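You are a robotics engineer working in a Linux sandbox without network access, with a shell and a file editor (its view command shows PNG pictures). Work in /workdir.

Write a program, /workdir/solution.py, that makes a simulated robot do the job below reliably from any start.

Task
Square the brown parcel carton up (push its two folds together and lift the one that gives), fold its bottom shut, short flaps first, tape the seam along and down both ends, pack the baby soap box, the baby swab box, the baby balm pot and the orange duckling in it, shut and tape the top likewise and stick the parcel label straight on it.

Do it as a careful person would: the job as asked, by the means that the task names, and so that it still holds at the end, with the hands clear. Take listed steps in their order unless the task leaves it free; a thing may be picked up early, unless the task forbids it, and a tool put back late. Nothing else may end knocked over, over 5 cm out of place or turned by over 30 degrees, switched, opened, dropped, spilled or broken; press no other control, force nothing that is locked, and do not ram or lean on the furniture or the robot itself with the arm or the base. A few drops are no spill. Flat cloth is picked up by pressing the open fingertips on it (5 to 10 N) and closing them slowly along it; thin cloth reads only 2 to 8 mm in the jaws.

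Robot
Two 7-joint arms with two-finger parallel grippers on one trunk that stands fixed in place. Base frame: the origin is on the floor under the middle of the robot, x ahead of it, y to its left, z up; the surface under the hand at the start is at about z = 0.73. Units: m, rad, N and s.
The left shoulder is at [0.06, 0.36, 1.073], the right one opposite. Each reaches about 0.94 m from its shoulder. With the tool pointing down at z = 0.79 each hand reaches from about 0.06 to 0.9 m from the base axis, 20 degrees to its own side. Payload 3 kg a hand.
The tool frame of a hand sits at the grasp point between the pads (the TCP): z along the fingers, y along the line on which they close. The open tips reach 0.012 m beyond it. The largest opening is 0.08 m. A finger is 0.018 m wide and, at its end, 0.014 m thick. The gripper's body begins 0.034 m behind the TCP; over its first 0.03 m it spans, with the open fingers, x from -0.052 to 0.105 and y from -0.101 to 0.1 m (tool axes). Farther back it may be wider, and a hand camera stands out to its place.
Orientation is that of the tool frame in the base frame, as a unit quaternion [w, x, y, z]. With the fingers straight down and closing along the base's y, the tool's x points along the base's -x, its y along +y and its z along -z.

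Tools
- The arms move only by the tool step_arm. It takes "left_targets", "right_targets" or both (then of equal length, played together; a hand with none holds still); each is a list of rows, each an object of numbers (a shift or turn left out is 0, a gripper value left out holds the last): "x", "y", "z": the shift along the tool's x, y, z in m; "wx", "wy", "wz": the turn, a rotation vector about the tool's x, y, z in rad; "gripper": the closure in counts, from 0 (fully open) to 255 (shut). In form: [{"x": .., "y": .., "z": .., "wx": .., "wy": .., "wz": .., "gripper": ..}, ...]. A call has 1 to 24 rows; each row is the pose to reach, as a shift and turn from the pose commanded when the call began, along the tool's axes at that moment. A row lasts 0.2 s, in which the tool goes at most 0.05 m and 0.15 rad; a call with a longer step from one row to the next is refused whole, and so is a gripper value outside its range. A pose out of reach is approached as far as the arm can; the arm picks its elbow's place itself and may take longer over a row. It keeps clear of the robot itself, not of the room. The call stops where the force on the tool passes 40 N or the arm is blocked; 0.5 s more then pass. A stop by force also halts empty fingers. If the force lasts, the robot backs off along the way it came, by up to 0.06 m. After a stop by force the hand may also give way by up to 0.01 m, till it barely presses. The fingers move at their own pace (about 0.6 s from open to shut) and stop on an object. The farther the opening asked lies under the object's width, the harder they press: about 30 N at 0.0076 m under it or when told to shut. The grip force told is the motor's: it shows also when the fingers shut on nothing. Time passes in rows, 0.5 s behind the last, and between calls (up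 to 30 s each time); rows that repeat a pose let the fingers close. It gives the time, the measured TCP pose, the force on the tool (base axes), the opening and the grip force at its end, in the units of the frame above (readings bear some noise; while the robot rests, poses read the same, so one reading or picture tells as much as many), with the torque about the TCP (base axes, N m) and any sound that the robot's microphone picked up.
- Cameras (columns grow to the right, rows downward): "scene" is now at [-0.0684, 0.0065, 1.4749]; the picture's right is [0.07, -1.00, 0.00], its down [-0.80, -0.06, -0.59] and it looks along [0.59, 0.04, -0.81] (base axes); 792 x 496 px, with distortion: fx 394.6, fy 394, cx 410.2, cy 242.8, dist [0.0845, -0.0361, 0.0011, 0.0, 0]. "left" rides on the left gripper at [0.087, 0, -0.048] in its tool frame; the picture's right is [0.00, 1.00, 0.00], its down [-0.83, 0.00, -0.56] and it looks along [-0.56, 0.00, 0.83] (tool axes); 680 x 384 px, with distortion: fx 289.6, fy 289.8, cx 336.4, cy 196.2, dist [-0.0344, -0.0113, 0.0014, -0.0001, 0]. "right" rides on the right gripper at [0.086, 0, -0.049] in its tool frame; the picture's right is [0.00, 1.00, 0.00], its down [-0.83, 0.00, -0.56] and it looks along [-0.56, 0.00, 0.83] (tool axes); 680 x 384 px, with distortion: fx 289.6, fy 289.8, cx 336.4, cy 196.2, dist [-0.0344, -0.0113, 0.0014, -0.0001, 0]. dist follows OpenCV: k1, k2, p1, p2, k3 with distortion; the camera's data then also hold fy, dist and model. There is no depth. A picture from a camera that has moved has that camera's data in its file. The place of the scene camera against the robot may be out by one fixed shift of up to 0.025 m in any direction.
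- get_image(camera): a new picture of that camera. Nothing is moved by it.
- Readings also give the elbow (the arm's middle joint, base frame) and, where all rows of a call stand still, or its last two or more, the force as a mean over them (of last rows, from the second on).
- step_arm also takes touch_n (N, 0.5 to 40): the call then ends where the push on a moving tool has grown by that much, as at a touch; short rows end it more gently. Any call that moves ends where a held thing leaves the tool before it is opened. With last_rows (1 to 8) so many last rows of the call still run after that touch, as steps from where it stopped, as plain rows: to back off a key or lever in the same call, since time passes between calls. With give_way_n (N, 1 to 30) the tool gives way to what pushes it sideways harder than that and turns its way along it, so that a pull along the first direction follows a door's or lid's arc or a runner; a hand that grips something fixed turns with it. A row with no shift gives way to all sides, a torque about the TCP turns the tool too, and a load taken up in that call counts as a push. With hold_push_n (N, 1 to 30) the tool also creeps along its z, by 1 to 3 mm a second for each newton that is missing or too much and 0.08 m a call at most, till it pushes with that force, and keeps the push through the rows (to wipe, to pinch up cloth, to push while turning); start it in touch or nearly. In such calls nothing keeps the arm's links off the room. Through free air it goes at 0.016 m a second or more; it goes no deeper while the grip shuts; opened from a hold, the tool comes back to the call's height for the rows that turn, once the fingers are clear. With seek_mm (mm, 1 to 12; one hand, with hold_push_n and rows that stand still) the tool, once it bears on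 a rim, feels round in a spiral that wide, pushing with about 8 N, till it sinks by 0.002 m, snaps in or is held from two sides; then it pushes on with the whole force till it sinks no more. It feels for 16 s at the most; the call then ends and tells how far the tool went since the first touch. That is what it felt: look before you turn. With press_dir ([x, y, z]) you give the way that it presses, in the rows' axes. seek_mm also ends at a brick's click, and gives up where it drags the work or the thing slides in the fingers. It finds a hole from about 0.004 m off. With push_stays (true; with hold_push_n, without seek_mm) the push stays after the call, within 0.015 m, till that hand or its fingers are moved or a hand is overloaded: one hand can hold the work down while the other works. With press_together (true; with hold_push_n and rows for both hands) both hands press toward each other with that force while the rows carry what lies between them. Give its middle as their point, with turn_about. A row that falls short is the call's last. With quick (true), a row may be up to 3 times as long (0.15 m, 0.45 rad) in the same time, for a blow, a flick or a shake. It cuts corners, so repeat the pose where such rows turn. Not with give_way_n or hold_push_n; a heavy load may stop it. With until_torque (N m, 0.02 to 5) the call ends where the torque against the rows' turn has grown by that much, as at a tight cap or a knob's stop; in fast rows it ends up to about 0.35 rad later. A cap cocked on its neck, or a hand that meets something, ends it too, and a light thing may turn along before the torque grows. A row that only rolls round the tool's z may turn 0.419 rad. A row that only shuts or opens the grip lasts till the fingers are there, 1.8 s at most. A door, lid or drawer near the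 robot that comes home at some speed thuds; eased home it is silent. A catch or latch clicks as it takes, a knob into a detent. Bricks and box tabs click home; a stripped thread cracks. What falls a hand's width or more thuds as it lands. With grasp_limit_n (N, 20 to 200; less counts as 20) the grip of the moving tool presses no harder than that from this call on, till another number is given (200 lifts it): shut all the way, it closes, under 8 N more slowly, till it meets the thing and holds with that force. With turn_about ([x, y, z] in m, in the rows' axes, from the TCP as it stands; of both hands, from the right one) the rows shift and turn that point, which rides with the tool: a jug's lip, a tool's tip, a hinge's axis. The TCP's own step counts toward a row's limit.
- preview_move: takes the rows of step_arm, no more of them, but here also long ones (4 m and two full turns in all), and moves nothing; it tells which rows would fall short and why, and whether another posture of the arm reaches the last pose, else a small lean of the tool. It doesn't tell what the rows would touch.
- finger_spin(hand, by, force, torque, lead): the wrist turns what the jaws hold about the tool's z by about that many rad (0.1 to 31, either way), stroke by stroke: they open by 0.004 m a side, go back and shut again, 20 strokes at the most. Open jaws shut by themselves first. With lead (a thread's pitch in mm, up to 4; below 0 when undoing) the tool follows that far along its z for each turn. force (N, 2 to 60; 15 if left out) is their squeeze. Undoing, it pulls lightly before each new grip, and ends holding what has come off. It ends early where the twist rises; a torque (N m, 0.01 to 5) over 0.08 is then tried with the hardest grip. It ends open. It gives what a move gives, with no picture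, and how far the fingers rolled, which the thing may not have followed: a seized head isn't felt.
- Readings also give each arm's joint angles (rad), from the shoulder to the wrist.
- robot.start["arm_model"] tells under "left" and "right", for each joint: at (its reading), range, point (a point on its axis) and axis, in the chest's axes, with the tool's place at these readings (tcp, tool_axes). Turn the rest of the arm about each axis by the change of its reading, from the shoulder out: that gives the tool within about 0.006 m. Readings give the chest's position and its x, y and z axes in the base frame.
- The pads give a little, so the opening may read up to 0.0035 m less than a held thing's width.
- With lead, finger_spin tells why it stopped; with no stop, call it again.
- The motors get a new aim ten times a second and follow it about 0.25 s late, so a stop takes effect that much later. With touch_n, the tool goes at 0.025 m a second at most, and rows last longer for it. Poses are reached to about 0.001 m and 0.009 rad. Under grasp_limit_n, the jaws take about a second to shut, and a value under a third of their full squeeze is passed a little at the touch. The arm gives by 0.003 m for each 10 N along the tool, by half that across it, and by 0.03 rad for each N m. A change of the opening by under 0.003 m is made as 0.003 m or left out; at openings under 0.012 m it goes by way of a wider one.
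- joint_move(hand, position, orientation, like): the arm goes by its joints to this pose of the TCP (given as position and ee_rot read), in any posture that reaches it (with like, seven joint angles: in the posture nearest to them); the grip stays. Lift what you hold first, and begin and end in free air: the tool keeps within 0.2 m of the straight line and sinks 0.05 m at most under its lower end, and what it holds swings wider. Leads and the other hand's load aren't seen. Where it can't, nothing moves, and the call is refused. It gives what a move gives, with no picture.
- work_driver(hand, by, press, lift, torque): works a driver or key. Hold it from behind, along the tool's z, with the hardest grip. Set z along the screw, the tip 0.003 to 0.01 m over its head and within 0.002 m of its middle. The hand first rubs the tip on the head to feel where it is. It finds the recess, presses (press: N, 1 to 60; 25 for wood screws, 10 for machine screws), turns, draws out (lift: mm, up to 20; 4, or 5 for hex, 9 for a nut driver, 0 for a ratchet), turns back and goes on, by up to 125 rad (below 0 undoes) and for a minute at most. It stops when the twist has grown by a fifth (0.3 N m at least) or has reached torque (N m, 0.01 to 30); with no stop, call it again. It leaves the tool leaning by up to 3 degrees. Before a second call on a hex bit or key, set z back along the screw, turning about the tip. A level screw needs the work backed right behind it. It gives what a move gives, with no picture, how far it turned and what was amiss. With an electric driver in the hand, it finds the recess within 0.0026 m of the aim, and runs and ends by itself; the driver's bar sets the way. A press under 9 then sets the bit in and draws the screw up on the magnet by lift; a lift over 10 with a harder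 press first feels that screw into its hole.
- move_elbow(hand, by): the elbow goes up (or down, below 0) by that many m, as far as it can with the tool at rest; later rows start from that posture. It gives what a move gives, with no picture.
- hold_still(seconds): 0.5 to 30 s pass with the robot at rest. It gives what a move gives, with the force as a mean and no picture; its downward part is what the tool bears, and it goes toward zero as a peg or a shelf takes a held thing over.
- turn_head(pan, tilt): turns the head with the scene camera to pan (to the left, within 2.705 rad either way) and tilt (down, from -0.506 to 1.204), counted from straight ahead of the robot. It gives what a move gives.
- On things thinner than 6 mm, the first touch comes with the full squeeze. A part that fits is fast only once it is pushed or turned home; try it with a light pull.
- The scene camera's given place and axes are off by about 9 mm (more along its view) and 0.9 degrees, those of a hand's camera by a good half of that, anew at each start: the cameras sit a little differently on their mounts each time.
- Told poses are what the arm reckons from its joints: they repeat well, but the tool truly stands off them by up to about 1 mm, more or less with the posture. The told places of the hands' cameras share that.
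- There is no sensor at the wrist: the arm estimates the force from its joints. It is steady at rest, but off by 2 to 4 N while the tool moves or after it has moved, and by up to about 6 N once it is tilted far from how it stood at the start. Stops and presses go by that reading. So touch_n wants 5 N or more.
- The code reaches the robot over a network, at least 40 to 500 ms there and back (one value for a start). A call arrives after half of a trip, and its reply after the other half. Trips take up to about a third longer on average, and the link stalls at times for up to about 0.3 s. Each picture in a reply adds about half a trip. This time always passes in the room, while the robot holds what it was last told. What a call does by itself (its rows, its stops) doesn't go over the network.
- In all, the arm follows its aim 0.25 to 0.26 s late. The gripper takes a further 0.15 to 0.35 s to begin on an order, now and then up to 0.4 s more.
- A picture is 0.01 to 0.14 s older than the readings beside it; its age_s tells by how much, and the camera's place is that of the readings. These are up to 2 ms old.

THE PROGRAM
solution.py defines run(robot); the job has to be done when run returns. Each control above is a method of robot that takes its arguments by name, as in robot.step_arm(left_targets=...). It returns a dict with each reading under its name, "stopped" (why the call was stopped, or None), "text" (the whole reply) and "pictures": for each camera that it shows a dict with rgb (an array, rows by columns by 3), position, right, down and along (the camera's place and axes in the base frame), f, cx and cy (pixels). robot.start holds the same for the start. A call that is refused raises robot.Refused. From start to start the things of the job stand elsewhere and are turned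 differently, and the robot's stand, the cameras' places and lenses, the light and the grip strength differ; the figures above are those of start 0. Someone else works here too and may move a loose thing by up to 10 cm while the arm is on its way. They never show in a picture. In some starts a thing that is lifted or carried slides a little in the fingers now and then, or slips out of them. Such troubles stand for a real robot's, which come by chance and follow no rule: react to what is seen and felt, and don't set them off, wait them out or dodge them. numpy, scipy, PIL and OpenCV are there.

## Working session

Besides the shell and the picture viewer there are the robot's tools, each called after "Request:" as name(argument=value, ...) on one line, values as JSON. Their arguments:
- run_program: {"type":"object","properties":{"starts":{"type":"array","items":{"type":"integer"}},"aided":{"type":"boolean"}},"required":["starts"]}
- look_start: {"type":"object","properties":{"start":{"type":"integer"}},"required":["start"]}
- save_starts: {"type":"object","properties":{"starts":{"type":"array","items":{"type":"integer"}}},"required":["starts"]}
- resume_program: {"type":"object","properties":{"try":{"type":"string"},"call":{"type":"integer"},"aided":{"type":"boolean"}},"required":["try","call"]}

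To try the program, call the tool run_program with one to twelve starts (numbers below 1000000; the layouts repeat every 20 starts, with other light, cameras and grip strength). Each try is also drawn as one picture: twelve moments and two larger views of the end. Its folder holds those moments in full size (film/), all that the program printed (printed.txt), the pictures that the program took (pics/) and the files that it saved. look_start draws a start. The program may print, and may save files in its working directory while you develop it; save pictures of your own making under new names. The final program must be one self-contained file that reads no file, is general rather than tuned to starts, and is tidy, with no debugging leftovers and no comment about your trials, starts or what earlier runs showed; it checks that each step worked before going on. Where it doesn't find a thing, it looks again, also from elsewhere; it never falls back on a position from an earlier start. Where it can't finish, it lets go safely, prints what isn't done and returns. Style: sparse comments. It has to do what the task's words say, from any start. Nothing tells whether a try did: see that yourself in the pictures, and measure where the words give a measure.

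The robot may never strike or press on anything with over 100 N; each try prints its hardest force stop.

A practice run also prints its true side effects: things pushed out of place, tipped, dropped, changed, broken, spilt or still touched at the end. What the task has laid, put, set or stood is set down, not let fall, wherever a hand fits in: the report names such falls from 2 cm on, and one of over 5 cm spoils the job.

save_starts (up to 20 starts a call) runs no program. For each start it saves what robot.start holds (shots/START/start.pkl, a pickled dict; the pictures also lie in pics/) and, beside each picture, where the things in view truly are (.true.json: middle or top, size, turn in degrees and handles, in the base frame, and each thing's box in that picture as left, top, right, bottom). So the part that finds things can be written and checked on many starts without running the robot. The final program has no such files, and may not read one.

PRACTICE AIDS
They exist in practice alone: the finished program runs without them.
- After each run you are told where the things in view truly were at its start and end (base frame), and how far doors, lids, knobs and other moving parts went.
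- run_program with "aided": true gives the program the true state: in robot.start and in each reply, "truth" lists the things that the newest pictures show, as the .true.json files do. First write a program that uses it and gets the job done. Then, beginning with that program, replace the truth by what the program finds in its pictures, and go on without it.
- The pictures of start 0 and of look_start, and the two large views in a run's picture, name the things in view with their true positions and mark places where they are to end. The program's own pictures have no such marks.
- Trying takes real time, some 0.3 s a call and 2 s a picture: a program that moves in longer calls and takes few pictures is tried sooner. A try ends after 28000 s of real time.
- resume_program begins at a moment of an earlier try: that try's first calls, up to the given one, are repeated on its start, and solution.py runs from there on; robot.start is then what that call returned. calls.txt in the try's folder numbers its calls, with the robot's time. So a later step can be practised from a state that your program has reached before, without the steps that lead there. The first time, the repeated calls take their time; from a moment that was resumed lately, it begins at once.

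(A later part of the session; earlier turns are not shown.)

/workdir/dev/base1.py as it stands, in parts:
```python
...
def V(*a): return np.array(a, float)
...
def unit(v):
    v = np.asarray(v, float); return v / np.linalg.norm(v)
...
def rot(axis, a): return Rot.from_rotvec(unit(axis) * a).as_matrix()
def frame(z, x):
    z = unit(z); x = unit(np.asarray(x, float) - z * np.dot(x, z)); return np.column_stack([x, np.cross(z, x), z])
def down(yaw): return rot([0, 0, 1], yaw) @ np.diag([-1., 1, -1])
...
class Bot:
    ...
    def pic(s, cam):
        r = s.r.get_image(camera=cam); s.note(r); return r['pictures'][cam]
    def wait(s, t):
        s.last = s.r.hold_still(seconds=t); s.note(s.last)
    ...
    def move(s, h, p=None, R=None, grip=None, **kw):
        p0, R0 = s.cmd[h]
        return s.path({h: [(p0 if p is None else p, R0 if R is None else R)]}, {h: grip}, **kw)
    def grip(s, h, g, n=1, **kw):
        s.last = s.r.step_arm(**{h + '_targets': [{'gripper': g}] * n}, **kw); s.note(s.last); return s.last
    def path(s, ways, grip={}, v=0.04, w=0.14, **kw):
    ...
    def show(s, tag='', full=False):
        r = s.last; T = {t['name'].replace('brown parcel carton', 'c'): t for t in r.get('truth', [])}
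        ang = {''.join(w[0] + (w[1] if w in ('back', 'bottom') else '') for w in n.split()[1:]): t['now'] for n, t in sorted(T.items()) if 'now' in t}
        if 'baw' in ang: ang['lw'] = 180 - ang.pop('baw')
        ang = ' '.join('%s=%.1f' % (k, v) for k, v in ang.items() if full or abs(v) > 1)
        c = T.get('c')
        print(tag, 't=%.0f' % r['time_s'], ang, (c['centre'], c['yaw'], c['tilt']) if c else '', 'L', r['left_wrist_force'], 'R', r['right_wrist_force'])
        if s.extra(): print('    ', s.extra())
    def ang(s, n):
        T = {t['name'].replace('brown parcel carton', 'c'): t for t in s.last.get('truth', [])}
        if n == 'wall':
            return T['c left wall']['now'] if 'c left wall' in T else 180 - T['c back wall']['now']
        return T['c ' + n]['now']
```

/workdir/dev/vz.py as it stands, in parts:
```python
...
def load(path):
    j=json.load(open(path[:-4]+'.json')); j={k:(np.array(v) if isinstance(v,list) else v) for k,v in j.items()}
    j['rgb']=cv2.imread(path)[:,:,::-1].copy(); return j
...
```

```bash
cd /workdir; cat > dev/lay.py <<'E'
import json,glob,cv2,numpy as np,pickle
S=330
def px(p): return (int(200-(p[1]+0.05)*S*0.95+20),int(250-(p[0]-0.22)*S*0.95))
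G=np.full((4*260,5*440,3),255,np.uint8)
for s in range(20):
    T={}
    for f in glob.glob(f'shots/{s}/pics/*.true.json'):
        d=json.load(open(f))
        for t in (d if isinstance(d,list) else d['things']): T[t['name']]=t
    im=np.full((260,440,3),255,np.uint8)
    for x in np.arange(0.3,1.0,0.1): cv2.line(im,px((x,0.7)),px((x,-0.8)),(230,230,230))
    for y in np.arange(-0.7,0.7,0.1): cv2.line(im,px((0.2,y)),px((1,y)),(230,230,230) if abs(y)>0.01 else (150,150,150))
    def rect(c,yaw,x0,x1,y0,y1,col):
        a=np.radians(yaw);u=np.array([np.cos(a),np.sin(a)]);v=np.array([-u[1],u[0]])
        cv2.polylines(im,[np.array([px(np.array(c[:2])+u*i+v*j) for i,j in((x0,y0),(x1,y0),(x1,y1),(x0,y1))])],True,col,1)
    row=[]
    for n,t in T.items():
        if n=='brown parcel carton': rect(t['centre'],t['yaw'],-0.105,0.255,-0.13,0.13,(0,80,160)); row.append(('c',t['centre'][:2],t['yaw']))
        elif 'centre' in t and 'size' in t:
            rect(t['centre'],t['yaw'],-t['size'][0]/2,t['size'][0]/2,-t['size'][1]/2,t['size'][1]/2,(200,0,0) if 'gun' in n else (0,0,0))
            if n in('blue tape gun','gift board','label feeder'): row.append((n[:6],t['centre'][:2],t['yaw']))
    cv2.putText(im,str(s),(5,20),0,0.7,(0,0,255),2)
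    cv2.rectangle(im,(0,0),(439,259),(0,0,0))
    G[s//5*260:s//5*260+260,s%5*440:s%5*440+440]=im
    print(s,sorted(row),[n for n in T if 'leaf' in n and print(T[n])])
cv2.imwrite('/tmp/a.png',G)
E
python3 dev/lay.py
```

```text
0 [('c', [0.424, -0.065], -23.0), ('gift b', [0.395, 0.267], 149.0), ('label ', [0.652, 0.277], -103.0)] []
1 [('blue t', [0.422, -0.579], -1.0), ('c', [0.42, -0.332], -24.0), ('gift b', [0.408, 0.042], -135.0), ('label ', [0.642, 0.081], -96.0)] []
2 [('c', [0.546, -0.271], 28.0), ('gift b', [0.571, 0.189], -59.0), ('label ', [0.836, 0.048], -84.0)] []
3 [('c', [0.449, -0.151], 6.0), ('label ', [0.639, 0.19], -104.0)] []
4 [('blue t', [0.539, -0.478], 0.0), ('c', [0.494, -0.246], 9.0), ('gift b', [0.503, 0.221], 179.0), ('label ', [0.723, 0.197], -92.0)] []
5 [('c', [0.363, -0.131], 0.0), ('gift b', [0.409, 0.203], -122.0), ('label ', [0.638, 0.182], -76.0)] []
6 [('c', [0.532, -0.016], -10.0), ('gift b', [0.503, 0.303], -142.0)] []
7 [('blue t', [0.497, -0.474], 18.0), ('c', [0.432, -0.179], 21.0), ('gift b', [0.441, 0.174], -51.0)] []
8 [('blue t', [0.504, -0.521], -26.0), ('c', [0.467, -0.281], -15.0), ('gift b', [0.444, 0.132], 68.0)] []
{'name': 'parcel leaflet', 'centre': [0.85, -0.068, 0.863], 'size': [0.42, 0.193, 0.265], 'yaw': -81.0, 'tilt': 0, 'foot_top_z': [0.73, 0.995], 'box': [-55, 185, 254, 489]}
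9 [('c', [0.401, -0.064], -32.0), ('gift b', [0.398, 0.237], -80.0), ('label ', [0.615, 0.233], -87.0)] []
10 [('c', [0.549, -0.197], 11.0), ('gift b', [0.554, 0.087], -156.0), ('label ', [0.76, 0.091], -88.0)] []
{'name': 'parcel leaflet', 'centre': [0.825, -0.217, 0.863], 'size': [0.42, 0.193, 0.265], 'yaw': -107.0, 'tilt': 0, 'foot_top_z': [0.73, 0.995], 'box': [-57, 209, 257, 493]}
11 [('blue t', [0.461, -0.536], -3.0), ('gift b', [0.416, 0.177], -120.0), ('label ', [0.649, 0.164], -110.0)] []
12 [('blue t', [0.47, -0.471], 16.0), ('c', [0.473, -0.128], 40.0), ('gift b', [0.432, 0.267], -157.0), ('label ', [0.734, 0.146], -100.0)] []
13 [('label ', [0.613, 0.149], -108.0)] []
14 [('c', [0.563, -0.013], 9.0), ('gift b', [0.506, 0.275], 46.0)] []
15 [('blue t', [0.565, -0.462], -15.0), ('c', [0.494, -0.199], -15.0), ('gift b', [0.501, 0.105], -61.0), ('label ', [0.771, 0.171], -65.0)] []
{'name': 'parcel leaflet', 'centre': [0.852, -0.209, 0.863], 'size': [0.42, 0.193, 0.265], 'yaw': -93.0, 'tilt': 0, 'foot_top_z': [0.73, 0.995], 'box': [-2, 182, 200, 427]}
16 [('c', [0.476, -0.196], -10.0)] []
{'name': 'parcel leaflet', 'centre': [0.903, -0.002, 0.863], 'size': [0.42, 0.193, 0.265], 'yaw': -99.0, 'tilt': 0, 'foot_top_z': [0.73, 0.995], 'box': [-3, 232, 222, 534]}
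17 [('blue t', [0.578, -0.358], 3.0), ('c', [0.496, -0.028], -39.0), ('gift b', [0.451, 0.25], -85.0), ('label ', [0.736, 0.338], -54.0)] []
18 [('blue t', [0.455, -0.414], -7.0), ('c', [0.43, -0.16], -18.0), ('gift b', [0.433, 0.155], 101.0), ('label ', [0.654, 0.266], -118.0)] []
19 [('blue t', [0.467, -0.401], -7.0), ('c', [0.496, -0.112], 0.0), ('gift b', [0.457, 0.307], -79.0)] []
```

View /tmp/a.png

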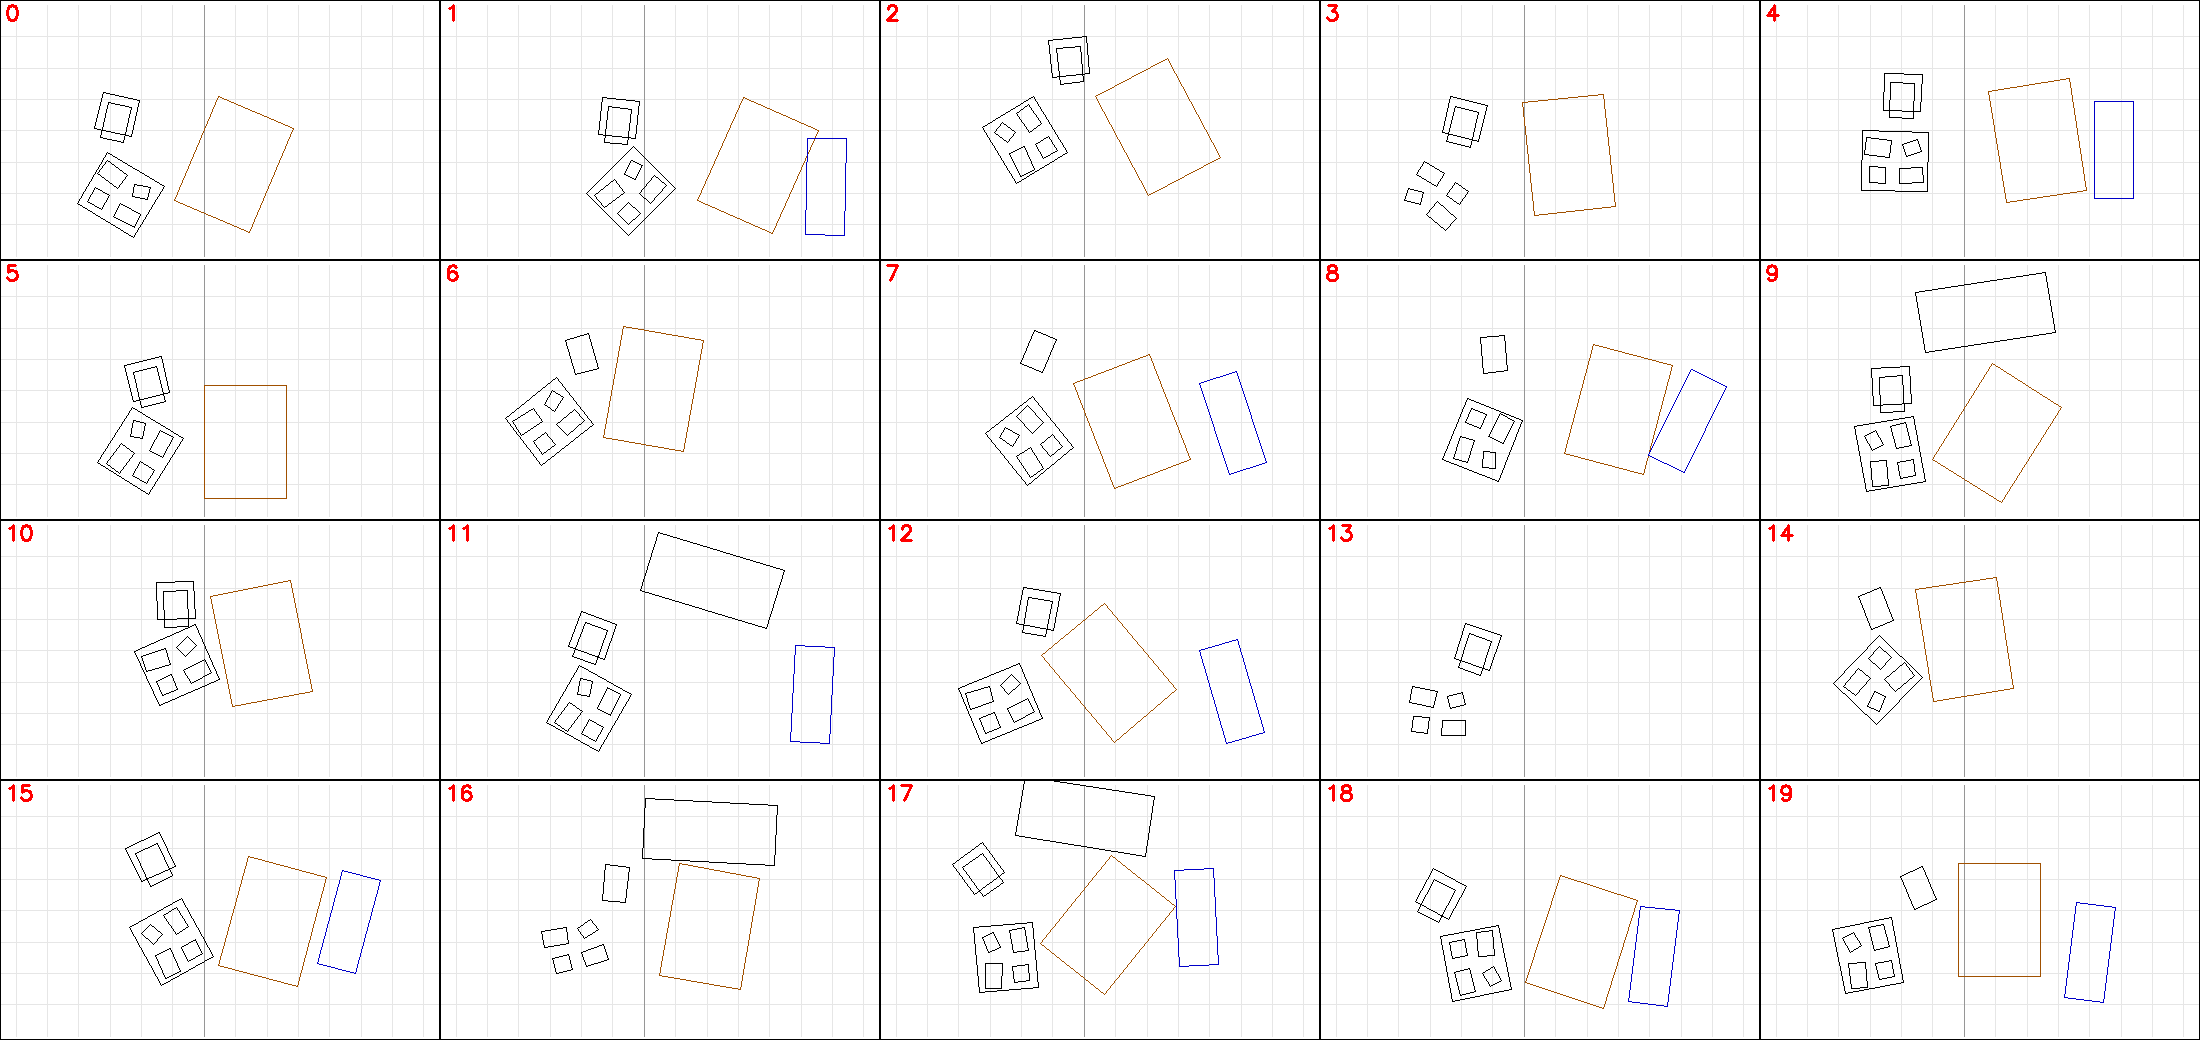

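```bash
cd /workdir/dev; cat > sq.py <<'E'
def square(b,x0,y,amax,hold=0):
    xf=x0+0.36; g=18*D; w=0.05
    e=V(np.cos(g),0,-np.sin(g)); zt=V(-np.sin(g),0,-np.cos(g)); RR=frame(zt,-Y)
    def far(a,dep,sq):
        a=a*D; top=0.737+0.15*np.sin(a); z=top-dep
        x=x0+0.21+0.15*np.cos(a)+0.0035*np.sin(a)-(dep-0.002)*np.tan(g)
        if a>60*D: x=max(x,x0+0.21+(z-0.7335)/np.tan(a)+0.0035/np.sin(a))
        return V(x-sq,y,z)-w/2*e-0.012*zt,RR
    RL=down(0)@rot(Y,-5*D)
    b.path({'left':[(V(x0-0.03,y,0.9),RL)],'right':[(far(2,0,-0.02)[0]+V(0,0,0.15),RR)]},{'left':255,'right':int(255*(1-w/0.08))})
    b.pic('scene')
    b.path({'left':[(V(x0-0.025,y,0.744),RL),(V(x0-0.012,y,0.744),RL)],'right':[far(2,0.0065,-0.02),far(2,0.0065,-0.003)]},v=0.03)
    b.path({'right':[far(2,0.0065,0.009)],'left':[(V(x0,y,0.744),RL)]},v=0.003); b.show('sq')
    for a in (5,10,20):
        b.path({'right':[far(a,0.0065,0.009)]},v=0.004); b.show('a%d'%a)
    RL=down(0)@rot(Y,-33*D)
    b.path({'right':[far(30,0.009,0.002)],'left':[(V(x0-0.011,y,0.747),RL)]},v=0.004,w=0.05); b.show('relax')
    b.path({'right':[far(a,0.012,0.001) for a in range(35,81,5)]},v=0.01); b.show(80)
    b.path({'right':[far(80,0.019,0.0)]},v=0.002); b.show('press')
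    b.move('left',b.cmd['left'][0]+V(-0.015,0,0.005),v=0.005); b.show('off')
    b.path({'left':[(V(x0-0.02,y+0.2,0.9),down(0)),(V(0.45,0.3,1.05),down(0))]}); b.show('away')
    b.pic('scene')
    for a in range(90,amax+1,10):
        b.path({'right':[far(a-5,0.019,-0.001),far(a,0.019,-0.001)] if a<110 else [(far(90,0.019,-0.001)[0]+V(0.15*np.cos(c*D),0,0.15*np.sin(c*D)-0.15),RR) for c in (a-5,a)]},v=0.007); b.show(a)
    if hold: b.wait(hold); b.show('held')
    for a in range(amax-10,59,-10):
        b.path({'right':[(far(90,0.019,-0.001)[0]+V(0.15*np.cos(c*D),0,0.15*np.sin(c*D)-0.15+0.0001*(amax-c)),RR) for c in (a+5,a)]},v=0.007); b.show(a)
    b.move('right',b.cmd['right'][0]+V(0.02,0,0.08),v=0.01); b.show('free')
    b.wait(10); b.show('10s')
    b.pic('scene')
E
cat > e6.py <<'E'
def run(robot):
    b = Bot(robot)
    square(b,0.391,-0.112,140)
E
cat base1.py sq.py e6.py > ../solution.py
```

```text
(no output)
```

Request:
run_program(starts=[19], aided=true)

```text
start 19: the program ran to its end; ended at 72 s after 31 calls; force stops 1, the hardest at 43 N; side effects: none; picture: runs/016_start19/film.png
truly, at the start (base frame, m): brown parcel carton middle [0.496, -0.112, 0.732], turned 0.0 degrees; baby soap box middle [0.394, 0.339, 0.754], turned 5.0 degrees; brown parcel carton inside top [0.496, -0.162, 0.808], turned 0.0 degrees; baby swab box middle [0.516, 0.272, 0.759], turned 15.0 degrees; baby balm pot middle [0.411, 0.252, 0.758], turned -79.0 degrees; orange duckling middle [0.5, 0.359, 0.761], turned -149.0 degrees; parcel label middle [0.673, 0.147, 0.805], turned -67.0 degrees; brown parcel carton left bottom flap middle [0.466, -0.202, 0.738], turned to 0.0 degrees (shut 90.0, open 0.0); brown parcel carton left wall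 middle [0.465, -0.112, 0.738], turned to 2.0 degrees (shut 90.0, open 0.0); brown parcel carton front bottom flap middle [0.496, -0.206, 0.732], turned to 0.0 degrees (shut 90.0, open 0.0); brown parcel carton back bottom flap middle [0.646, -0.206, 0.741], turned to 0.0 degrees (shut 90.0, open 0.0); brown parcel carton back wall middle [0.645, -0.112, 0.741], turned to 178.0 degrees (shut 90.0, open 0.0); brown parcel carton left top flap middle [0.465, -0.022, 0.738], turned to 0.0 degrees (shut 90.0, open 0.0); gift board middle [0.457, 0.307, 0.734], turned -79.0 degrees; brown parcel carton front top flap middle [0.495, -0.018, 0.732], turned to 0.0 degrees (shut 90.0, open 0.0); blue tape gun middle [0.467, -0.401, 0.759], turned -7.0 degrees
truly, at the end (base frame, m): brown parcel carton middle [0.481, -0.114, 0.732], turned 0.0 degrees; baby soap box middle [0.394, 0.339, 0.754], turned 5.0 degrees; brown parcel carton inside top [0.48, -0.164, 0.809], turned 0.0 degrees; baby swab box middle [0.516, 0.272, 0.759], turned 15.0 degrees; baby balm pot middle [0.411, 0.252, 0.758], turned -79.0 degrees; orange duckling middle [0.5, 0.359, 0.761], turned -149.0 degrees; parcel label middle [0.673, 0.147, 0.805], turned -67.0 degrees; brown parcel carton back wall middle [0.631, -0.115, 0.741], turned to 178.0 degrees (shut 90.0, open 0.0); brown parcel carton right top flap middle [0.661, -0.025, 0.734], turned to -0.1 degrees (shut 90.0, open 0.0); brown parcel carton back top flap middle [0.631, -0.021, 0.741], turned to 0.5 degrees (shut 90.0, open 0.0); brown parcel carton back bottom flap middle [0.63, -0.209, 0.741], turned to 0.5 degrees (shut 90.0, open 0.0); parcel leaflet middle [0.931, -0.153, 0.863], turned -99.0 degrees; brown parcel carton front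 top flap middle [0.481, -0.02, 0.732], turned to 0.0 degrees (shut 90.0, open 0.0); brown parcel carton front bottom flap middle [0.48, -0.208, 0.732], turned to -0.0 degrees (shut 90.0, open 0.0); gift board middle [0.457, 0.307, 0.734], turned -79.0 degrees; brown parcel carton left wall middle [0.451, -0.114, 0.738], turned to 2.0 degrees (shut 90.0, open 0.0)
truly, parts that move: brown parcel carton left bottom flap turns from 90 (shut) to 0 (open) degrees: 0 at the start, 0 to 0.2 on the way, 0.2 at the end; brown parcel carton left wall turns from 90 (shut) to 0 (open) degrees: 2 at the start, 2 to 2.1 on the way, 2 at the end; brown parcel carton front bottom flap turns from 90 (shut) to 0 (open) degrees: 0 at the start, 0 to 0 on the way, -0 at the end; brown parcel carton back bottom flap turns from 90 (shut) to 0 (open) degrees: 0 at the start, 0 to 0.5 on the way, 0.5 at the end; brown parcel carton back wall turns from 90 (shut) to 0 (open) degrees: 178 at the start, 178 to 178 on the way, 178 at the end; brown parcel carton left top flap turns from 90 (shut) to 0 (open) degrees: 0 at the start, 0 to 0.2 on the way, 0.2 at the end; brown parcel carton front top flap turns from 90 (shut) to 0 (open) degrees: 0 at the start, 0 to 0 on the way, 0 at the end; brown parcel carton right top flap turns from 90 (shut) to 0 (open) degrees: -0 at the start, -0.1 to -0 on the way, -0.1 at the end
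1.0] R [17.8, -1.5, 0.6]
a5 t=10 lw=2.0 ([0.496, -0.113, 0.736], 0.0, 2) L [-19.4, -1.5, 0.5] R [19.3, -2.4, 1.4]
a10 t=12 lw=2.0 ([0.496, -0.113, 0.74], 0.0, 4) L [-19.7, -1.4, 0.8] R [18.7, -2.8, 1.5]
a20 t=14 lw=2.0 ([0.495, -0.113, 0.747], 0.0, 9) L [-21.0, -1.2, 0.7] R [24.4, -2.5, 4.3]
relax t=17 lw=2.0 ([0.489, -0.113, 0.758], 0.0, 11) L [-15.5, -2.6, -6.4] R [16.9, -1.6, 3.7]
  stop: stopped in row 11 (right hand): the force on the tool passed its limit at 43 N (the readin
80 t=20 lw=2.0 ([0.472, -0.114, 0.768], 0.0, 20) L [0.6, -2.9, -1.0] R [1.4, -1.2, -0.3]
     ['stopped in row 11 (right hand): the force on the tool passed its limit at 43 N (the readings are from after the stop); the commanded pose is now the measured one']
press t=30 lw=2.0 ([0.481, -0.114, 0.732], 0.0, 0) L [-0.4, -2.0, -3.5] R [0.7, -3.2, 1.3]
  !short left 0.016 [1.742, 0.763, -0.672, 2.22, -0.733, 0.12, 1.97] []
off t=32 lw=2.0 ([0.481, -0.114, 0.732], 0.0, 0) L [1.0, -1.6, -1.5] R [0.5, -3.2, 1.3]
away t=35 lw=2.0 ([0.481, -0.114, 0.732], 0.0, 0) L [0.9, -1.1, -1.8] R [-0.2, -2.3, 1.7]
90 t=37 lw=2.0 ([0.481, -0.114, 0.732], 0.0, 0) L [0.8, -0.9, -2.2] R [0.3, -2.0, 2.3]
100 t=39 lw=2.0 ([0.481, -0.114, 0.732], 0.0, 0) L [0.7, -0.9, -2.2] R [1.2, -1.5, 1.5]
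110 t=41 lw=2.0 ([0.481, -0.114, 0.732], 0.0, 0) L [0.8, -0.9, -2.3] R [1.1, -1.1, 2.5]
120 t=42 lw=2.0 ([0.481, -0.114, 0.732], 0.0, 0) L [0.8, -0.9, -2.3] R [0.8, -1.0, 2.6]
130 t=44 lw=2.0 ([0.481, -0.114, 0.732], 0.0, 0) L [0.4, -0.7, -2.0] R [0.1, -1.8, 2.4]
140 t=45 lw=2.0 ([0.481, -0.114, 0.732], 0.0, 0) L [0.3, -0.5, -2.1] R [0.1, -1.0, 2.8]
130 t=47 lw=2.0 ([0.481, -0.114, 0.732], 0.0, 0) L [0.4, -0.5, -2.2] R [-0.6, -1.6, 0.7]
120 t=49 lw=2.0 ([0.481, -0.114, 0.732], 0.0, 0) L [0.4, -0.6, -2.2] R [-0.2, -1.6, 1.5]
110 t=50 lw=2.0 ([0.481, -0.114, 0.732], 0.0, 0) L [0.4, -0.5, -2.2] R [-1.0, -1.8, 1.4]
100 t=52 lw=2.0 ([0.481, -0.114, 0.732], 0.0, 0) L [0.3, -0.2, -2.1] R [-1.8, -1.9, 1.8]
90 t=53 lw=2.0 ([0.481, -0.114, 0.732], 0.0, 0) L [0.5, -0.3, -1.9] R [-1.2, -1.5, 1.3]
80 t=55 lw=2.0 ([0.481, -0.114, 0.732], 0.0, 0) L [1.0, -0.2, -1.9] R [0.4, -2.7, 1.3]
70 t=56 lw=2.0 ([0.481, -0.114, 0.732], 0.0, 0) L [1.4, -0.1, -2.1] R [-0.7, -2.6, 1.4]
60 t=58 lw=2.0 ([0.481, -0.114, 0.732], 0.0, 0) L [0.9, -0.2, -1.6] R [-0.6, -0.9, 2.4]
free t=61 lw=2.0 ([0.481, -0.114, 0.732], 0.0, 0) L [1.3, -0.1, -1.7] R [-1.2, -2.8, 1.1]
10s t=72 lw=2.0 ([0.481, -0.114, 0.732], 0.0, 0) L [1.2, -0.1, -1.7] R [-1.1, -2.9, 1.4]
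```

```bash
cd /workdir/dev; cat > sq.py <<'E'
def square(b,x0,y,amax,hold=0):
    xf=x0+0.36
    RL=down(0)@rot(Y,-5*D); RR=down(0)@rot(Y,-10*D)
    b.path({'left':[(V(x0-0.03,y,0.9),RL)],'right':[(V(xf+0.02,y,0.9),RR)]},{'left':255,'right':255})
    b.pic('scene')
    zl=0.744; zr=0.7447
    b.path({'left':[(V(x0-0.025,y,zl),RL),(V(x0-0.012,y,zl),RL)],'right':[(V(xf+0.025,y,zr),RR),(V(xf+0.012,y,zr),RR)]},v=0.03)
    b.path({'right':[(V(xf-0.001,y,zr),RR)],'left':[(V(x0+0.001,y,zl),RL)]},v=0.003); b.show('sq')
    def at(a,sq,R=RR): return V(xf+0.009-sq-0.15*(1-np.cos(a*D)),y,zr+0.15*(np.sin(a*D)-np.sin(2*D))-0.008*np.sin(a*D)),R
    for a in (10,20):
        b.path({'right':[at(a,0.010)]},v=0.004); b.show('a%d'%a)
    RL=down(0)@rot(Y,-33*D)
    b.path({'right':[at(30,0.002,down(0))],'left':[(V(x0-0.011,y,0.747),RL)]},v=0.004,w=0.05); b.show('relax')
    b.path({'right':[at(a,0.001,down(0)) for a in range(35,61,5)]},v=0.01); b.show(60)
    b.path({'right':[at(a,-0.003,down(0)) for a in range(55,9,-5)]},v=0.01); b.show('down')
    b.move('right',b.cmd['right'][0]+V(0.02,0,0.01)); b.show('rest')
    a0=b.ang('wall')
    g=18*D; w=0.05
    e=V(np.cos(g),0,-np.sin(g)); zt=V(-np.sin(g),0,-np.cos(g)); RR=frame(zt,-Y)
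    def far(a,dep,sq):
        a=a*D; top=0.737+0.15*np.sin(a); z=top-dep
        x=x0+0.21+0.15*np.cos(a)+0.0035*np.sin(a)-(dep-0.002)*np.tan(g)
        if a>60*D: x=max(x,x0+0.21+(z-0.7335)/np.tan(a)+0.0035/np.sin(a))
        return V(x-sq,y,z)-w/2*e-0.012*zt,RR
    b.path({'right':[(b.cmd['right'][0]+V(0,0,0.08),down(0)),(far(a0,0,-0.015)[0]+V(0,0,0.06),RR),far(a0,0.01,-0.012)]},{'right':int(255*(1-w/0.08))})
    b.path({'right':[far(a,0.012,0.002) for a in range(int(a0),81,4)]},v=0.008); b.show(80)
    b.path({'right':[far(80,0.019,0.0)]},v=0.002); b.show('press')
    b.move('left',b.cmd['left'][0]+V(-0.01,0.02,0.005),v=0.005); b.show('off')
    b.path({'left':[(V(x0-0.02,y+0.2,0.9),down(0)),(V(0.45,0.3,1.05),down(0))]}); b.show('away')
    b.pic('scene')
    for a in range(90,amax+1,10):
        b.path({'right':[far(a-5,0.019,-0.001),far(a,0.019,-0.001)] if a<110 else [(far(90,0.019,-0.001)[0]+V(0.15*np.cos(c*D),0,0.15*np.sin(c*D)-0.15),RR) for c in (a-5,a)]},v=0.007); b.show(a)
    if hold: b.wait(hold); b.show('held')
    for a in range(amax-10,59,-10):
        b.path({'right':[(far(90,0.019,-0.001)[0]+V(0.15*np.cos(c*D),0,0.15*np.sin(c*D)-0.15+0.0001*(amax-c)),RR) for c in (a+5,a)]},v=0.007); b.show(a)
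    b.move('right',b.cmd['right'][0]+V(0.02,0,0.08),v=0.01); b.show('free')
    b.wait(10); b.show('10s')
    b.pic('scene')
E
cat base1.py sq.py e6.py > ../solution.py
```

```text
(no output)
```

Request:
run_program(starts=[19], aided=true)

```text
start 19: the program ran to its end; ended at 81 s after 34 calls; force stops 0; side effects: none; picture: runs/017_start19/film.png
truly, at the start (base frame, m): brown parcel carton middle [0.496, -0.112, 0.732], turned 0.0 degrees; baby soap box middle [0.394, 0.339, 0.754], turned 5.0 degrees; brown parcel carton inside top [0.496, -0.162, 0.808], turned 0.0 degrees; baby swab box middle [0.516, 0.272, 0.759], turned 15.0 degrees; baby balm pot middle [0.411, 0.252, 0.758], turned -79.0 degrees; orange duckling middle [0.5, 0.359, 0.761], turned -149.0 degrees; parcel label middle [0.673, 0.147, 0.805], turned -67.0 degrees; brown parcel carton left bottom flap middle [0.466, -0.202, 0.738], turned to 0.0 degrees (shut 90.0, open 0.0); brown parcel carton left wall middle [0.465, -0.112, 0.738], turned to 2.0 degrees (shut 90.0, open 0.0); brown parcel carton front bottom flap middle [0.496, -0.206, 0.732], turned to 0.0 degrees (shut 90.0, open 0.0); brown parcel carton back bottom flap middle [0.646, -0.206, 0.741], turned to 0.0 degrees (shut 90.0, open 0.0); brown parcel carton back wall middle [0.645, -0.112, 0.741], turned to 178.0 degrees (shut 90.0, open 0.0); brown parcel carton left top flap middle [0.465, -0.022, 0.738], turned to 0.0 degrees (shut 90.0, open 0.0); gift board middle [0.457, 0.307, 0.734], turned -79.0 degrees; brown parcel carton front top flap middle [0.495, -0.018, 0.732], turned to 0.0 degrees (shut 90.0, open 0.0); blue tape gun middle [0.467, -0.401, 0.759], turned -7.0 degrees
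truly, at the end (base frame, m): brown parcel carton middle [0.487, -0.113, 0.732], turned 0.0 degrees; baby soap box middle [0.394, 0.339, 0.754], turned 5.0 degrees; brown parcel carton inside top [0.487, -0.162, 0.808], turned 0.0 degrees; baby swab box middle [0.516, 0.272, 0.759], turned 15.0 degrees; baby balm pot middle [0.411, 0.252, 0.758], turned -79.0 degrees; orange duckling middle [0.5, 0.359, 0.761], turned -149.0 degrees; parcel label middle [0.673, 0.147, 0.805], turned -67.0 degrees; brown parcel carton back wall middle [0.547, -0.113, 0.873], turned to 113.6 degrees (shut 90.0, open 0.0); brown parcel carton right wall middle [0.624, -0.113, 0.802], turned to 66.4 degrees (shut 90.0, open 0.0); brown parcel carton back top flap middle [0.547, -0.019, 0.873], turned to 0.0 degrees (shut 90.0, open 0.0); brown parcel carton back bottom flap middle [0.547, -0.207, 0.873], turned to 0.0 degrees (shut 90.0, open 0.0); brown parcel carton right top flap middle [0.624, -0.023, 0.802], turned to -0.0 degrees (shut 90.0, open 0.0); brown parcel carton right bottom flap middle [0.624, -0.203, 0.802], turned to -0.0 degrees (shut 90.0, open 0.0); parcel leaflet middle [0.914, -0.15, 0.863], turned -98.0 degrees; brown parcel carton front top flap middle [0.487, -0.019, 0.732], turned to 0.0 degrees (shut 90.0, open 0.0); brown parcel carton left wall middle [0.41, -0.113, 0.803], turned to 66.4 degrees (shut 90.0, open 0.0)
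truly, parts that move: brown parcel carton left bottom flap turns from 90 (shut) to 0 (open) degrees: 0 at the start, 0 to 0 on the way, 0 at the end; brown parcel carton left wall turns from 90 (shut) to 0 (open) degrees: 2 at the start, 2 to 135 on the way, 66.4 at the end; brown parcel carton front bottom flap turns from 90 (shut) to 0 (open) degrees: 0 at the start, 0 to 0 on the way, 0 at the end; brown parcel carton back bottom flap turns from 90 (shut) to 0 (open) degrees: 0 at the start, 0 to 0 on the way, 0 at the end; brown parcel carton back wall turns from 90 (shut) to 0 (open) degrees: 178 at the start, 45 to 178 on the way, 113.6 at the end; brown parcel carton left top flap turns from 90 (shut) to 0 (open) degrees: 0 at the start, 0 to 0 on the way, 0 at the end; brown parcel carton front top flap turns from 90 (shut) to 0 (open) degrees: 0 at the start, 0 to 0 on the way, 0 at the end; brown parcel carton right top flap turns from 90 (shut) to 0 (open) degrees: -0 at the start, -0 to -0 on the way, -0 at the end
sq t=9 lw=4.2 ([0.496, -0.113, 0.732], 0.0, 0) L [-20.4, 0.9, 2.9] R [23.7, -1.8, 1.6]
a10 t=11 lw=11.8 ([0.496, -0.113, 0.732], 0.0, 0) L [-20.3, 0.4, 1.9] R [21.1, -1.5, 3.0]
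a20 t=13 lw=21.7 ([0.496, -0.114, 0.732], 0.0, 0) L [-20.5, 0.1, 1.5] R [20.0, -1.5, 3.8]
relax t=16 lw=33.1 ([0.496, -0.113, 0.736], 0.0, 2) L [-4.1, -2.4, -4.8] R [5.5, -1.1, 1.6]
60 t=20 lw=64.3 ([0.498, -0.112, 0.736], 0.0, 2) L [-2.9, -1.9, -4.8] R [5.8, 0.1, 2.9]
down t=24 lw=22.0 ([0.498, -0.112, 0.736], 0.0, 2) L [-0.1, -2.2, -3.5] R [-1.1, -2.0, 1.5]
rest t=25 lw=22.0 ([0.499, -0.113, 0.735], 0.0, 2) L [0.2, -2.3, -3.0] R [0.1, -0.6, 0.5]
80 t=37 lw=82.3 ([0.5, -0.113, 0.737], 0.0, 3) L [-1.1, -1.5, -5.6] R [2.2, -1.7, 1.9]
press t=39 lw=82.8 ([0.499, -0.113, 0.736], 0.0, 2) L [-2.0, -1.3, -7.5] R [3.2, -2.8, 12.6]
off t=40 lw=80.7 ([0.499, -0.113, 0.732], 0.0, 0) L [0.6, -1.9, -3.8] R [3.1, -1.2, 9.9]
away t=44 lw=80.6 ([0.498, -0.113, 0.732], 0.0, 0) L [1.7, -2.1, -2.3] R [2.5, -1.5, 9.6]
90 t=46 lw=89.7  L [2.0, -2.5, -2.0] R [2.8, -2.4, 7.9]
100 t=47 lw=99.5  L [1.9, -2.6, -2.0] R [0.2, -1.6, 12.4]
110 t=49 lw=112.4  L [1.8, -2.5, -2.0] R [0.4, -1.0, 5.4]
120 t=51 lw=122.8  L [2.1, -2.3, -1.5] R [1.3, -1.5, 1.8]
130 t=52 lw=132.7  L [2.1, -2.4, -1.4] R [1.5, -2.1, 2.8]
140 t=54 lw=135.0  L [1.9, -2.4, -1.7] R [12.3, -2.3, 33.8]
130 t=56 lw=131.4  L [2.0, -2.5, -1.7] R [0.7, -1.4, 3.6]
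120 t=57 lw=121.2  L [2.0, -2.4, -1.7] R [-1.6, -2.2, 3.3]
110 t=59 lw=110.6  L [1.9, -2.5, -1.7] R [-1.5, -2.9, 3.6]
100 t=60 lw=99.2  L [2.0, -2.4, -1.7] R [-0.6, -2.4, 0.1]
90 t=62 lw=86.1  L [1.9, -2.3, -1.8] R [-1.0, -1.3, 1.4]
80 t=64 lw=84.5  L [2.0, -2.4, -1.8] R [-0.2, -1.3, 2.3]
70 t=65 lw=76.1  L [2.1, -2.2, -1.8] R [-0.3, -1.1, 6.7]
60 t=67 lw=66.3  L [2.3, -2.1, -1.7] R [1.5, -2.8, 7.9]
free t=69 lw=66.4  L [2.3, -2.1, -1.8] R [-0.6, -1.8, 0.1]
10s t=80 lw=66.4  L [2.2, -2.1, -1.8] R [-0.6, -1.9, 0.2]
```

```bash
cd /workdir; head -14 $(ls -d runs/* | tail -1)/printed.txt
```

```text
sq t=9 lw=4.2 ([0.496, -0.113, 0.732], 0.0, 0) L [-20.4, 0.9, 2.9] R [23.7, -1.8, 1.6]
a10 t=11 lw=11.8 ([0.496, -0.113, 0.732], 0.0, 0) L [-20.3, 0.4, 1.9] R [21.1, -1.5, 3.0]
a20 t=13 lw=21.7 ([0.496, -0.114, 0.732], 0.0, 0) L [-20.5, 0.1, 1.5] R [20.0, -1.5, 3.8]
relax t=16 lw=33.1 ([0.496, -0.113, 0.736], 0.0, 2) L [-4.1, -2.4, -4.8] R [5.5, -1.1, 1.6]
60 t=20 lw=64.3 ([0.498, -0.112, 0.736], 0.0, 2) L [-2.9, -1.9, -4.8] R [5.8, 0.1, 2.9]
down t=24 lw=22.0 ([0.498, -0.112, 0.736], 0.0, 2) L [-0.1, -2.2, -3.5] R [-1.1, -2.0, 1.5]
rest t=25 lw=22.0 ([0.499, -0.113, 0.735], 0.0, 2) L [0.2, -2.3, -3.0] R [0.1, -0.6, 0.5]
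80 t=37 lw=82.3 ([0.5, -0.113, 0.737], 0.0, 3) L [-1.1, -1.5, -5.6] R [2.2, -1.7, 1.9]
press t=39 lw=82.8 ([0.499, -0.113, 0.736], 0.0, 2) L [-2.0, -1.3, -7.5] R [3.2, -2.8, 12.6]
off t=40 lw=80.7 ([0.499, -0.113, 0.732], 0.0, 0) L [0.6, -1.9, -3.8] R [3.1, -1.2, 9.9]
away t=44 lw=80.6 ([0.498, -0.113, 0.732], 0.0, 0) L [1.7, -2.1, -2.3] R [2.5, -1.5, 9.6]
90 t=46 lw=89.7  L [2.0, -2.5, -2.0] R [2.8, -2.4, 7.9]
100 t=47 lw=99.5  L [1.9, -2.6, -2.0] R [0.2, -1.6, 12.4]
110 t=49 lw=112.4  L [1.8, -2.5, -2.0] R [0.4, -1.0, 5.4]
```

```bash
cd /workdir/dev; cat > kin.py <<'E'
import pickle,numpy as np
exec(open('/workdir/dev/base1.py').read().split('class Bot')[0])
S=pickle.load(open('/workdir/shots/19/start.pkl','rb')); M=S['arm_model']; CH=V(0,0,1.0729)
def skew(a): return np.array([[0,-a[2],a[1]],[a[2],0,-a[0]],[-a[1],a[0],0]])
class Arm:
    def __init__(s,h):
        m=M[h]; s.h=h; s.at=V(*m['at']); s.ax=[unit(a) for a in m['axis']]; s.pt=[V(*p)+CH for p in m['point']]
        s.lo,s.hi=np.array(m['range']).T; s.tcp=V(*m['tcp'])+CH; s.R=np.array(m['tool_axes']).T
        s.K=[skew(a) for a in s.ax]; s.K2=[k@k for k in s.K]
    def fk(s,q):
        R=np.eye(3); t=np.zeros(3); A=[];P=[]
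        for i in range(7):
            A.append(R@s.ax[i]); P.append(R@s.pt[i]+t); d=q[i]-s.at[i]
            r=np.eye(3)+np.sin(d)*s.K[i]+(1-np.cos(d))*s.K2[i]
            t=t+R@(s.pt[i]-r@s.pt[i]); R=R@r
        return R@s.tcp+t,R@s.R,np.array(A),np.array(P)
    def ik(s,p,R,q=None,it=60,q0=None):
        q=s.at.copy() if q is None else q.copy()
        mid=V(0,0,0,2.0,0,1.2,-0.8)
        for k in range(it):
            t,r,A,P=s.fk(q)
            e=np.r_[p-t,Rot.from_matrix(R@r.T).as_rotvec()*0.3]
            J=np.r_[np.cross(A,t-P).T,A.T*0.3]
            Ji=J.T@np.linalg.inv(J@J.T+1e-4*np.eye(6))
            g=-(q-mid)*V(0.3,0.1,1,0,0.15,0,0)*0.1
            g+=0.5*(np.maximum(0,s.lo+0.35-q)-np.maximum(0,q-s.hi+0.35))
            dq=Ji@e+(np.eye(7)-Ji@J)@g*(k<it-8)
            dq*=min(1,0.3/np.abs(dq).max()); q=np.clip(q+dq,s.lo,s.hi)
        t,r,A,P=s.fk(q)
        err=np.linalg.norm(p-t)+0.1*np.linalg.norm(Rot.from_matrix(R@r.T).as_rotvec())
        return q,err,min((q-s.lo).min(),(s.hi-q).min()),P
ARM={h:Arm(h) for h in('left','right')}
def chk(h,poses,pr=True,tag=''):
    a=ARM[h]; q=a.at; out=[]
    p0,R0,_,_=a.fk(q)
    for p,R in poses:
        rv=Rot.from_matrix(R0.T@R).as_rotvec(); n=int(np.linalg.norm(rv)/0.5)+1
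        for i in range(1,n+1):
            q,e,m,P=a.ik(p0+(p-p0)*i/n,R0@Rot.from_rotvec(rv*i/n).as_matrix(),q,40 if i==n else 12)
        p0,R0=p,R; out.append((e,m,q,P))
        if pr: print(tag,h[0],p.round(3),'err %.3f marg %.2f'%(e,m),q.round(2),'elb',P[3].round(2),'wr',P[4].round(2))
    return out
if __name__=='__main__':
    print(ARM['left'].fk(V(2.217,1.023,-0.935,2.297,-0.529,0.056,1.998))[3])
    print(ARM['left'].fk(V(1.742,0.763,-0.672,2.22,-0.733,0.12,1.97))[3])
    chk('left',[(V(0.38,-0.112,0.747),down(0)@rot(Y,-33*D))])
    chk('left',[(V(0.38,-0.112,0.747),down(-60*D)@rot(Y,-5*D))])
    chk('right',[(V(0.38,-0.112,0.747),down(0)@rot(Y,-33*D))])
E
python3 kin.py; grep -n "step_arm" ../runs/017_start19/calls.txt | head -3
```

```text
[[ 0.06    0.36    1.0729]
 [ 0.06    0.36    1.0729]
 [-0.1025  0.1446  1.2375]
 [-0.0648  0.0843  1.1957]
 [ 0.1905 -0.0341  0.9218]
 [ 0.1905 -0.0341  0.9218]
 [ 0.231  -0.114   0.816 ]]
[[ 0.06    0.36    1.0729]
 [ 0.06    0.36    1.0729]
 [ 0.0228  0.1448  1.3014]
 [ 0.0655  0.0901  1.2567]
 [ 0.269  -0.0326  0.9441]
 [ 0.269  -0.0326  0.9441]
 [ 0.2952 -0.114   0.835 ]]
 l [ 0.38  -0.112  0.747] err 0.027 marg 0.00 [ 0.95  0.65  0.06  2.09 -1.46  0.52  2.08] elb [0.21 0.15 1.27] wr [ 0.32 -0.05  0.95]
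 l [ 0.38  -0.112  0.747] err 0.000 marg 0.87 [ 0.73  0.66  0.2   2.14 -0.38  0.29  0.19] elb [0.24 0.18 1.27] wr [ 0.34 -0.01  0.95]
 r [ 0.38  -0.112  0.747] err 0.000 marg 0.06 [-0.85  1.37  1.14  2.7  -2.44  1.42  2.01] elb [ 0.32 -0.55  1.1 ] wr [ 0.3  -0.19  0.94]
1:1 4.2 s step_arm
3:3 7.6 s step_arm
4:4 9.4 s step_arm
```

```bash
cd /workdir/dev; python3 - <<'E'
s=open('sq.py').read()
i=s.index("    b.pic('scene')\n    for a in range(90")
s=s[:i]+'''    b.pic('scene')
    def top(c,dz=0): return far(90,0.019,-0.001)[0]+V(0.15*np.cos(c*D),0,0.15*np.sin(c*D)-0.15+dz),RR
    b.path({'right':[far(a,0.019,-0.001) for a in (85,90,95,100)]+[top(c) for c in range(105,amax+1,5)]+[top(amax+1)]},v=0.01); b.show(amax)
    if hold: b.wait(hold); b.show('held')
    b.path({'right':[top(c,0.0002*(amax-c)) for c in range(amax-5,89,-5)]},v=0.01); b.show(90)
    b.move('right',b.cmd['right'][0]+V(0.03,0,0.04),v=0.01); b.show('free')
    b.move('right',b.cmd['right'][0]+V(-0.05,-0.3,0.1),down(0),grip=0); b.pic('scene'); b.wait(0.5); b.show('free')
'''
s=s.replace("; b.show('sq')","").replace("; b.show('a%d'%a)","").replace("; b.show('relax')","").replace("; b.show(60)","").replace("; b.show('down')","").replace("; b.show(80)","").replace("; b.show('press')","").replace("; b.show('off')","")
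s+='''
def cen(b):
    b.pic('scene'); b.wait(0.5)
    T={t['name'].replace('brown parcel carton','c'):t for t in b.last['truth']}
    print({k[2:]:(v['centre'],v.get('now')) for k,v in T.items() if k=='c' or k.endswith('wall')}, T.get('c',{}).get('yaw'),T.get('c',{}).get('tilt'))
    return T
def standup(b):
    T=cen(b); c=V(*T['c back wall']['centre'])
    def R(a): return rot(X,a*D)@down(0)
    hinge=c+V(0,-0.0555,0); a=65
    p=hinge+V(0,-0.052,0.005)
    b.path({'right':[(p-R(a)[:,2]*0.08+V(0,0,0.03),R(a)),(p,R(a))]}); b.show('at')
    p=hinge-R(a)[:,2]*0.05
    b.move('right',p,grip=100,v=0.005)
    b.grip('right',255,3); b.show('pinch'); print(b.last['right_opening'])
    b.move('right',p+V(0,0,0.1),v=0.01); b.show('lift')
    q=V(c[0],c[1]+0.075,0.73+0.26+0.04)
    b.move('right',q,R(0),v=0.01,w=0.07); b.show('rot'); cen(b)
    b.move('right',q-V(0,0,0.065),v=0.01); b.show('down'); cen(b)
    b.grip('right',0,3); b.move('right',q+V(0,0,0.05)); b.move('right',q+V(0,-0.3,0.1)); b.show('free',True); cen(b)
'''
open('sq.py','w').write(s)
E
cat > e6.py <<'E'
def run(robot):
    b = Bot(robot)
    square(b,0.391,-0.112,135,3)
    standup(b)
E
cat base1.py sq.py e6.py > ../solution.py
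```

```text
(no output)
```

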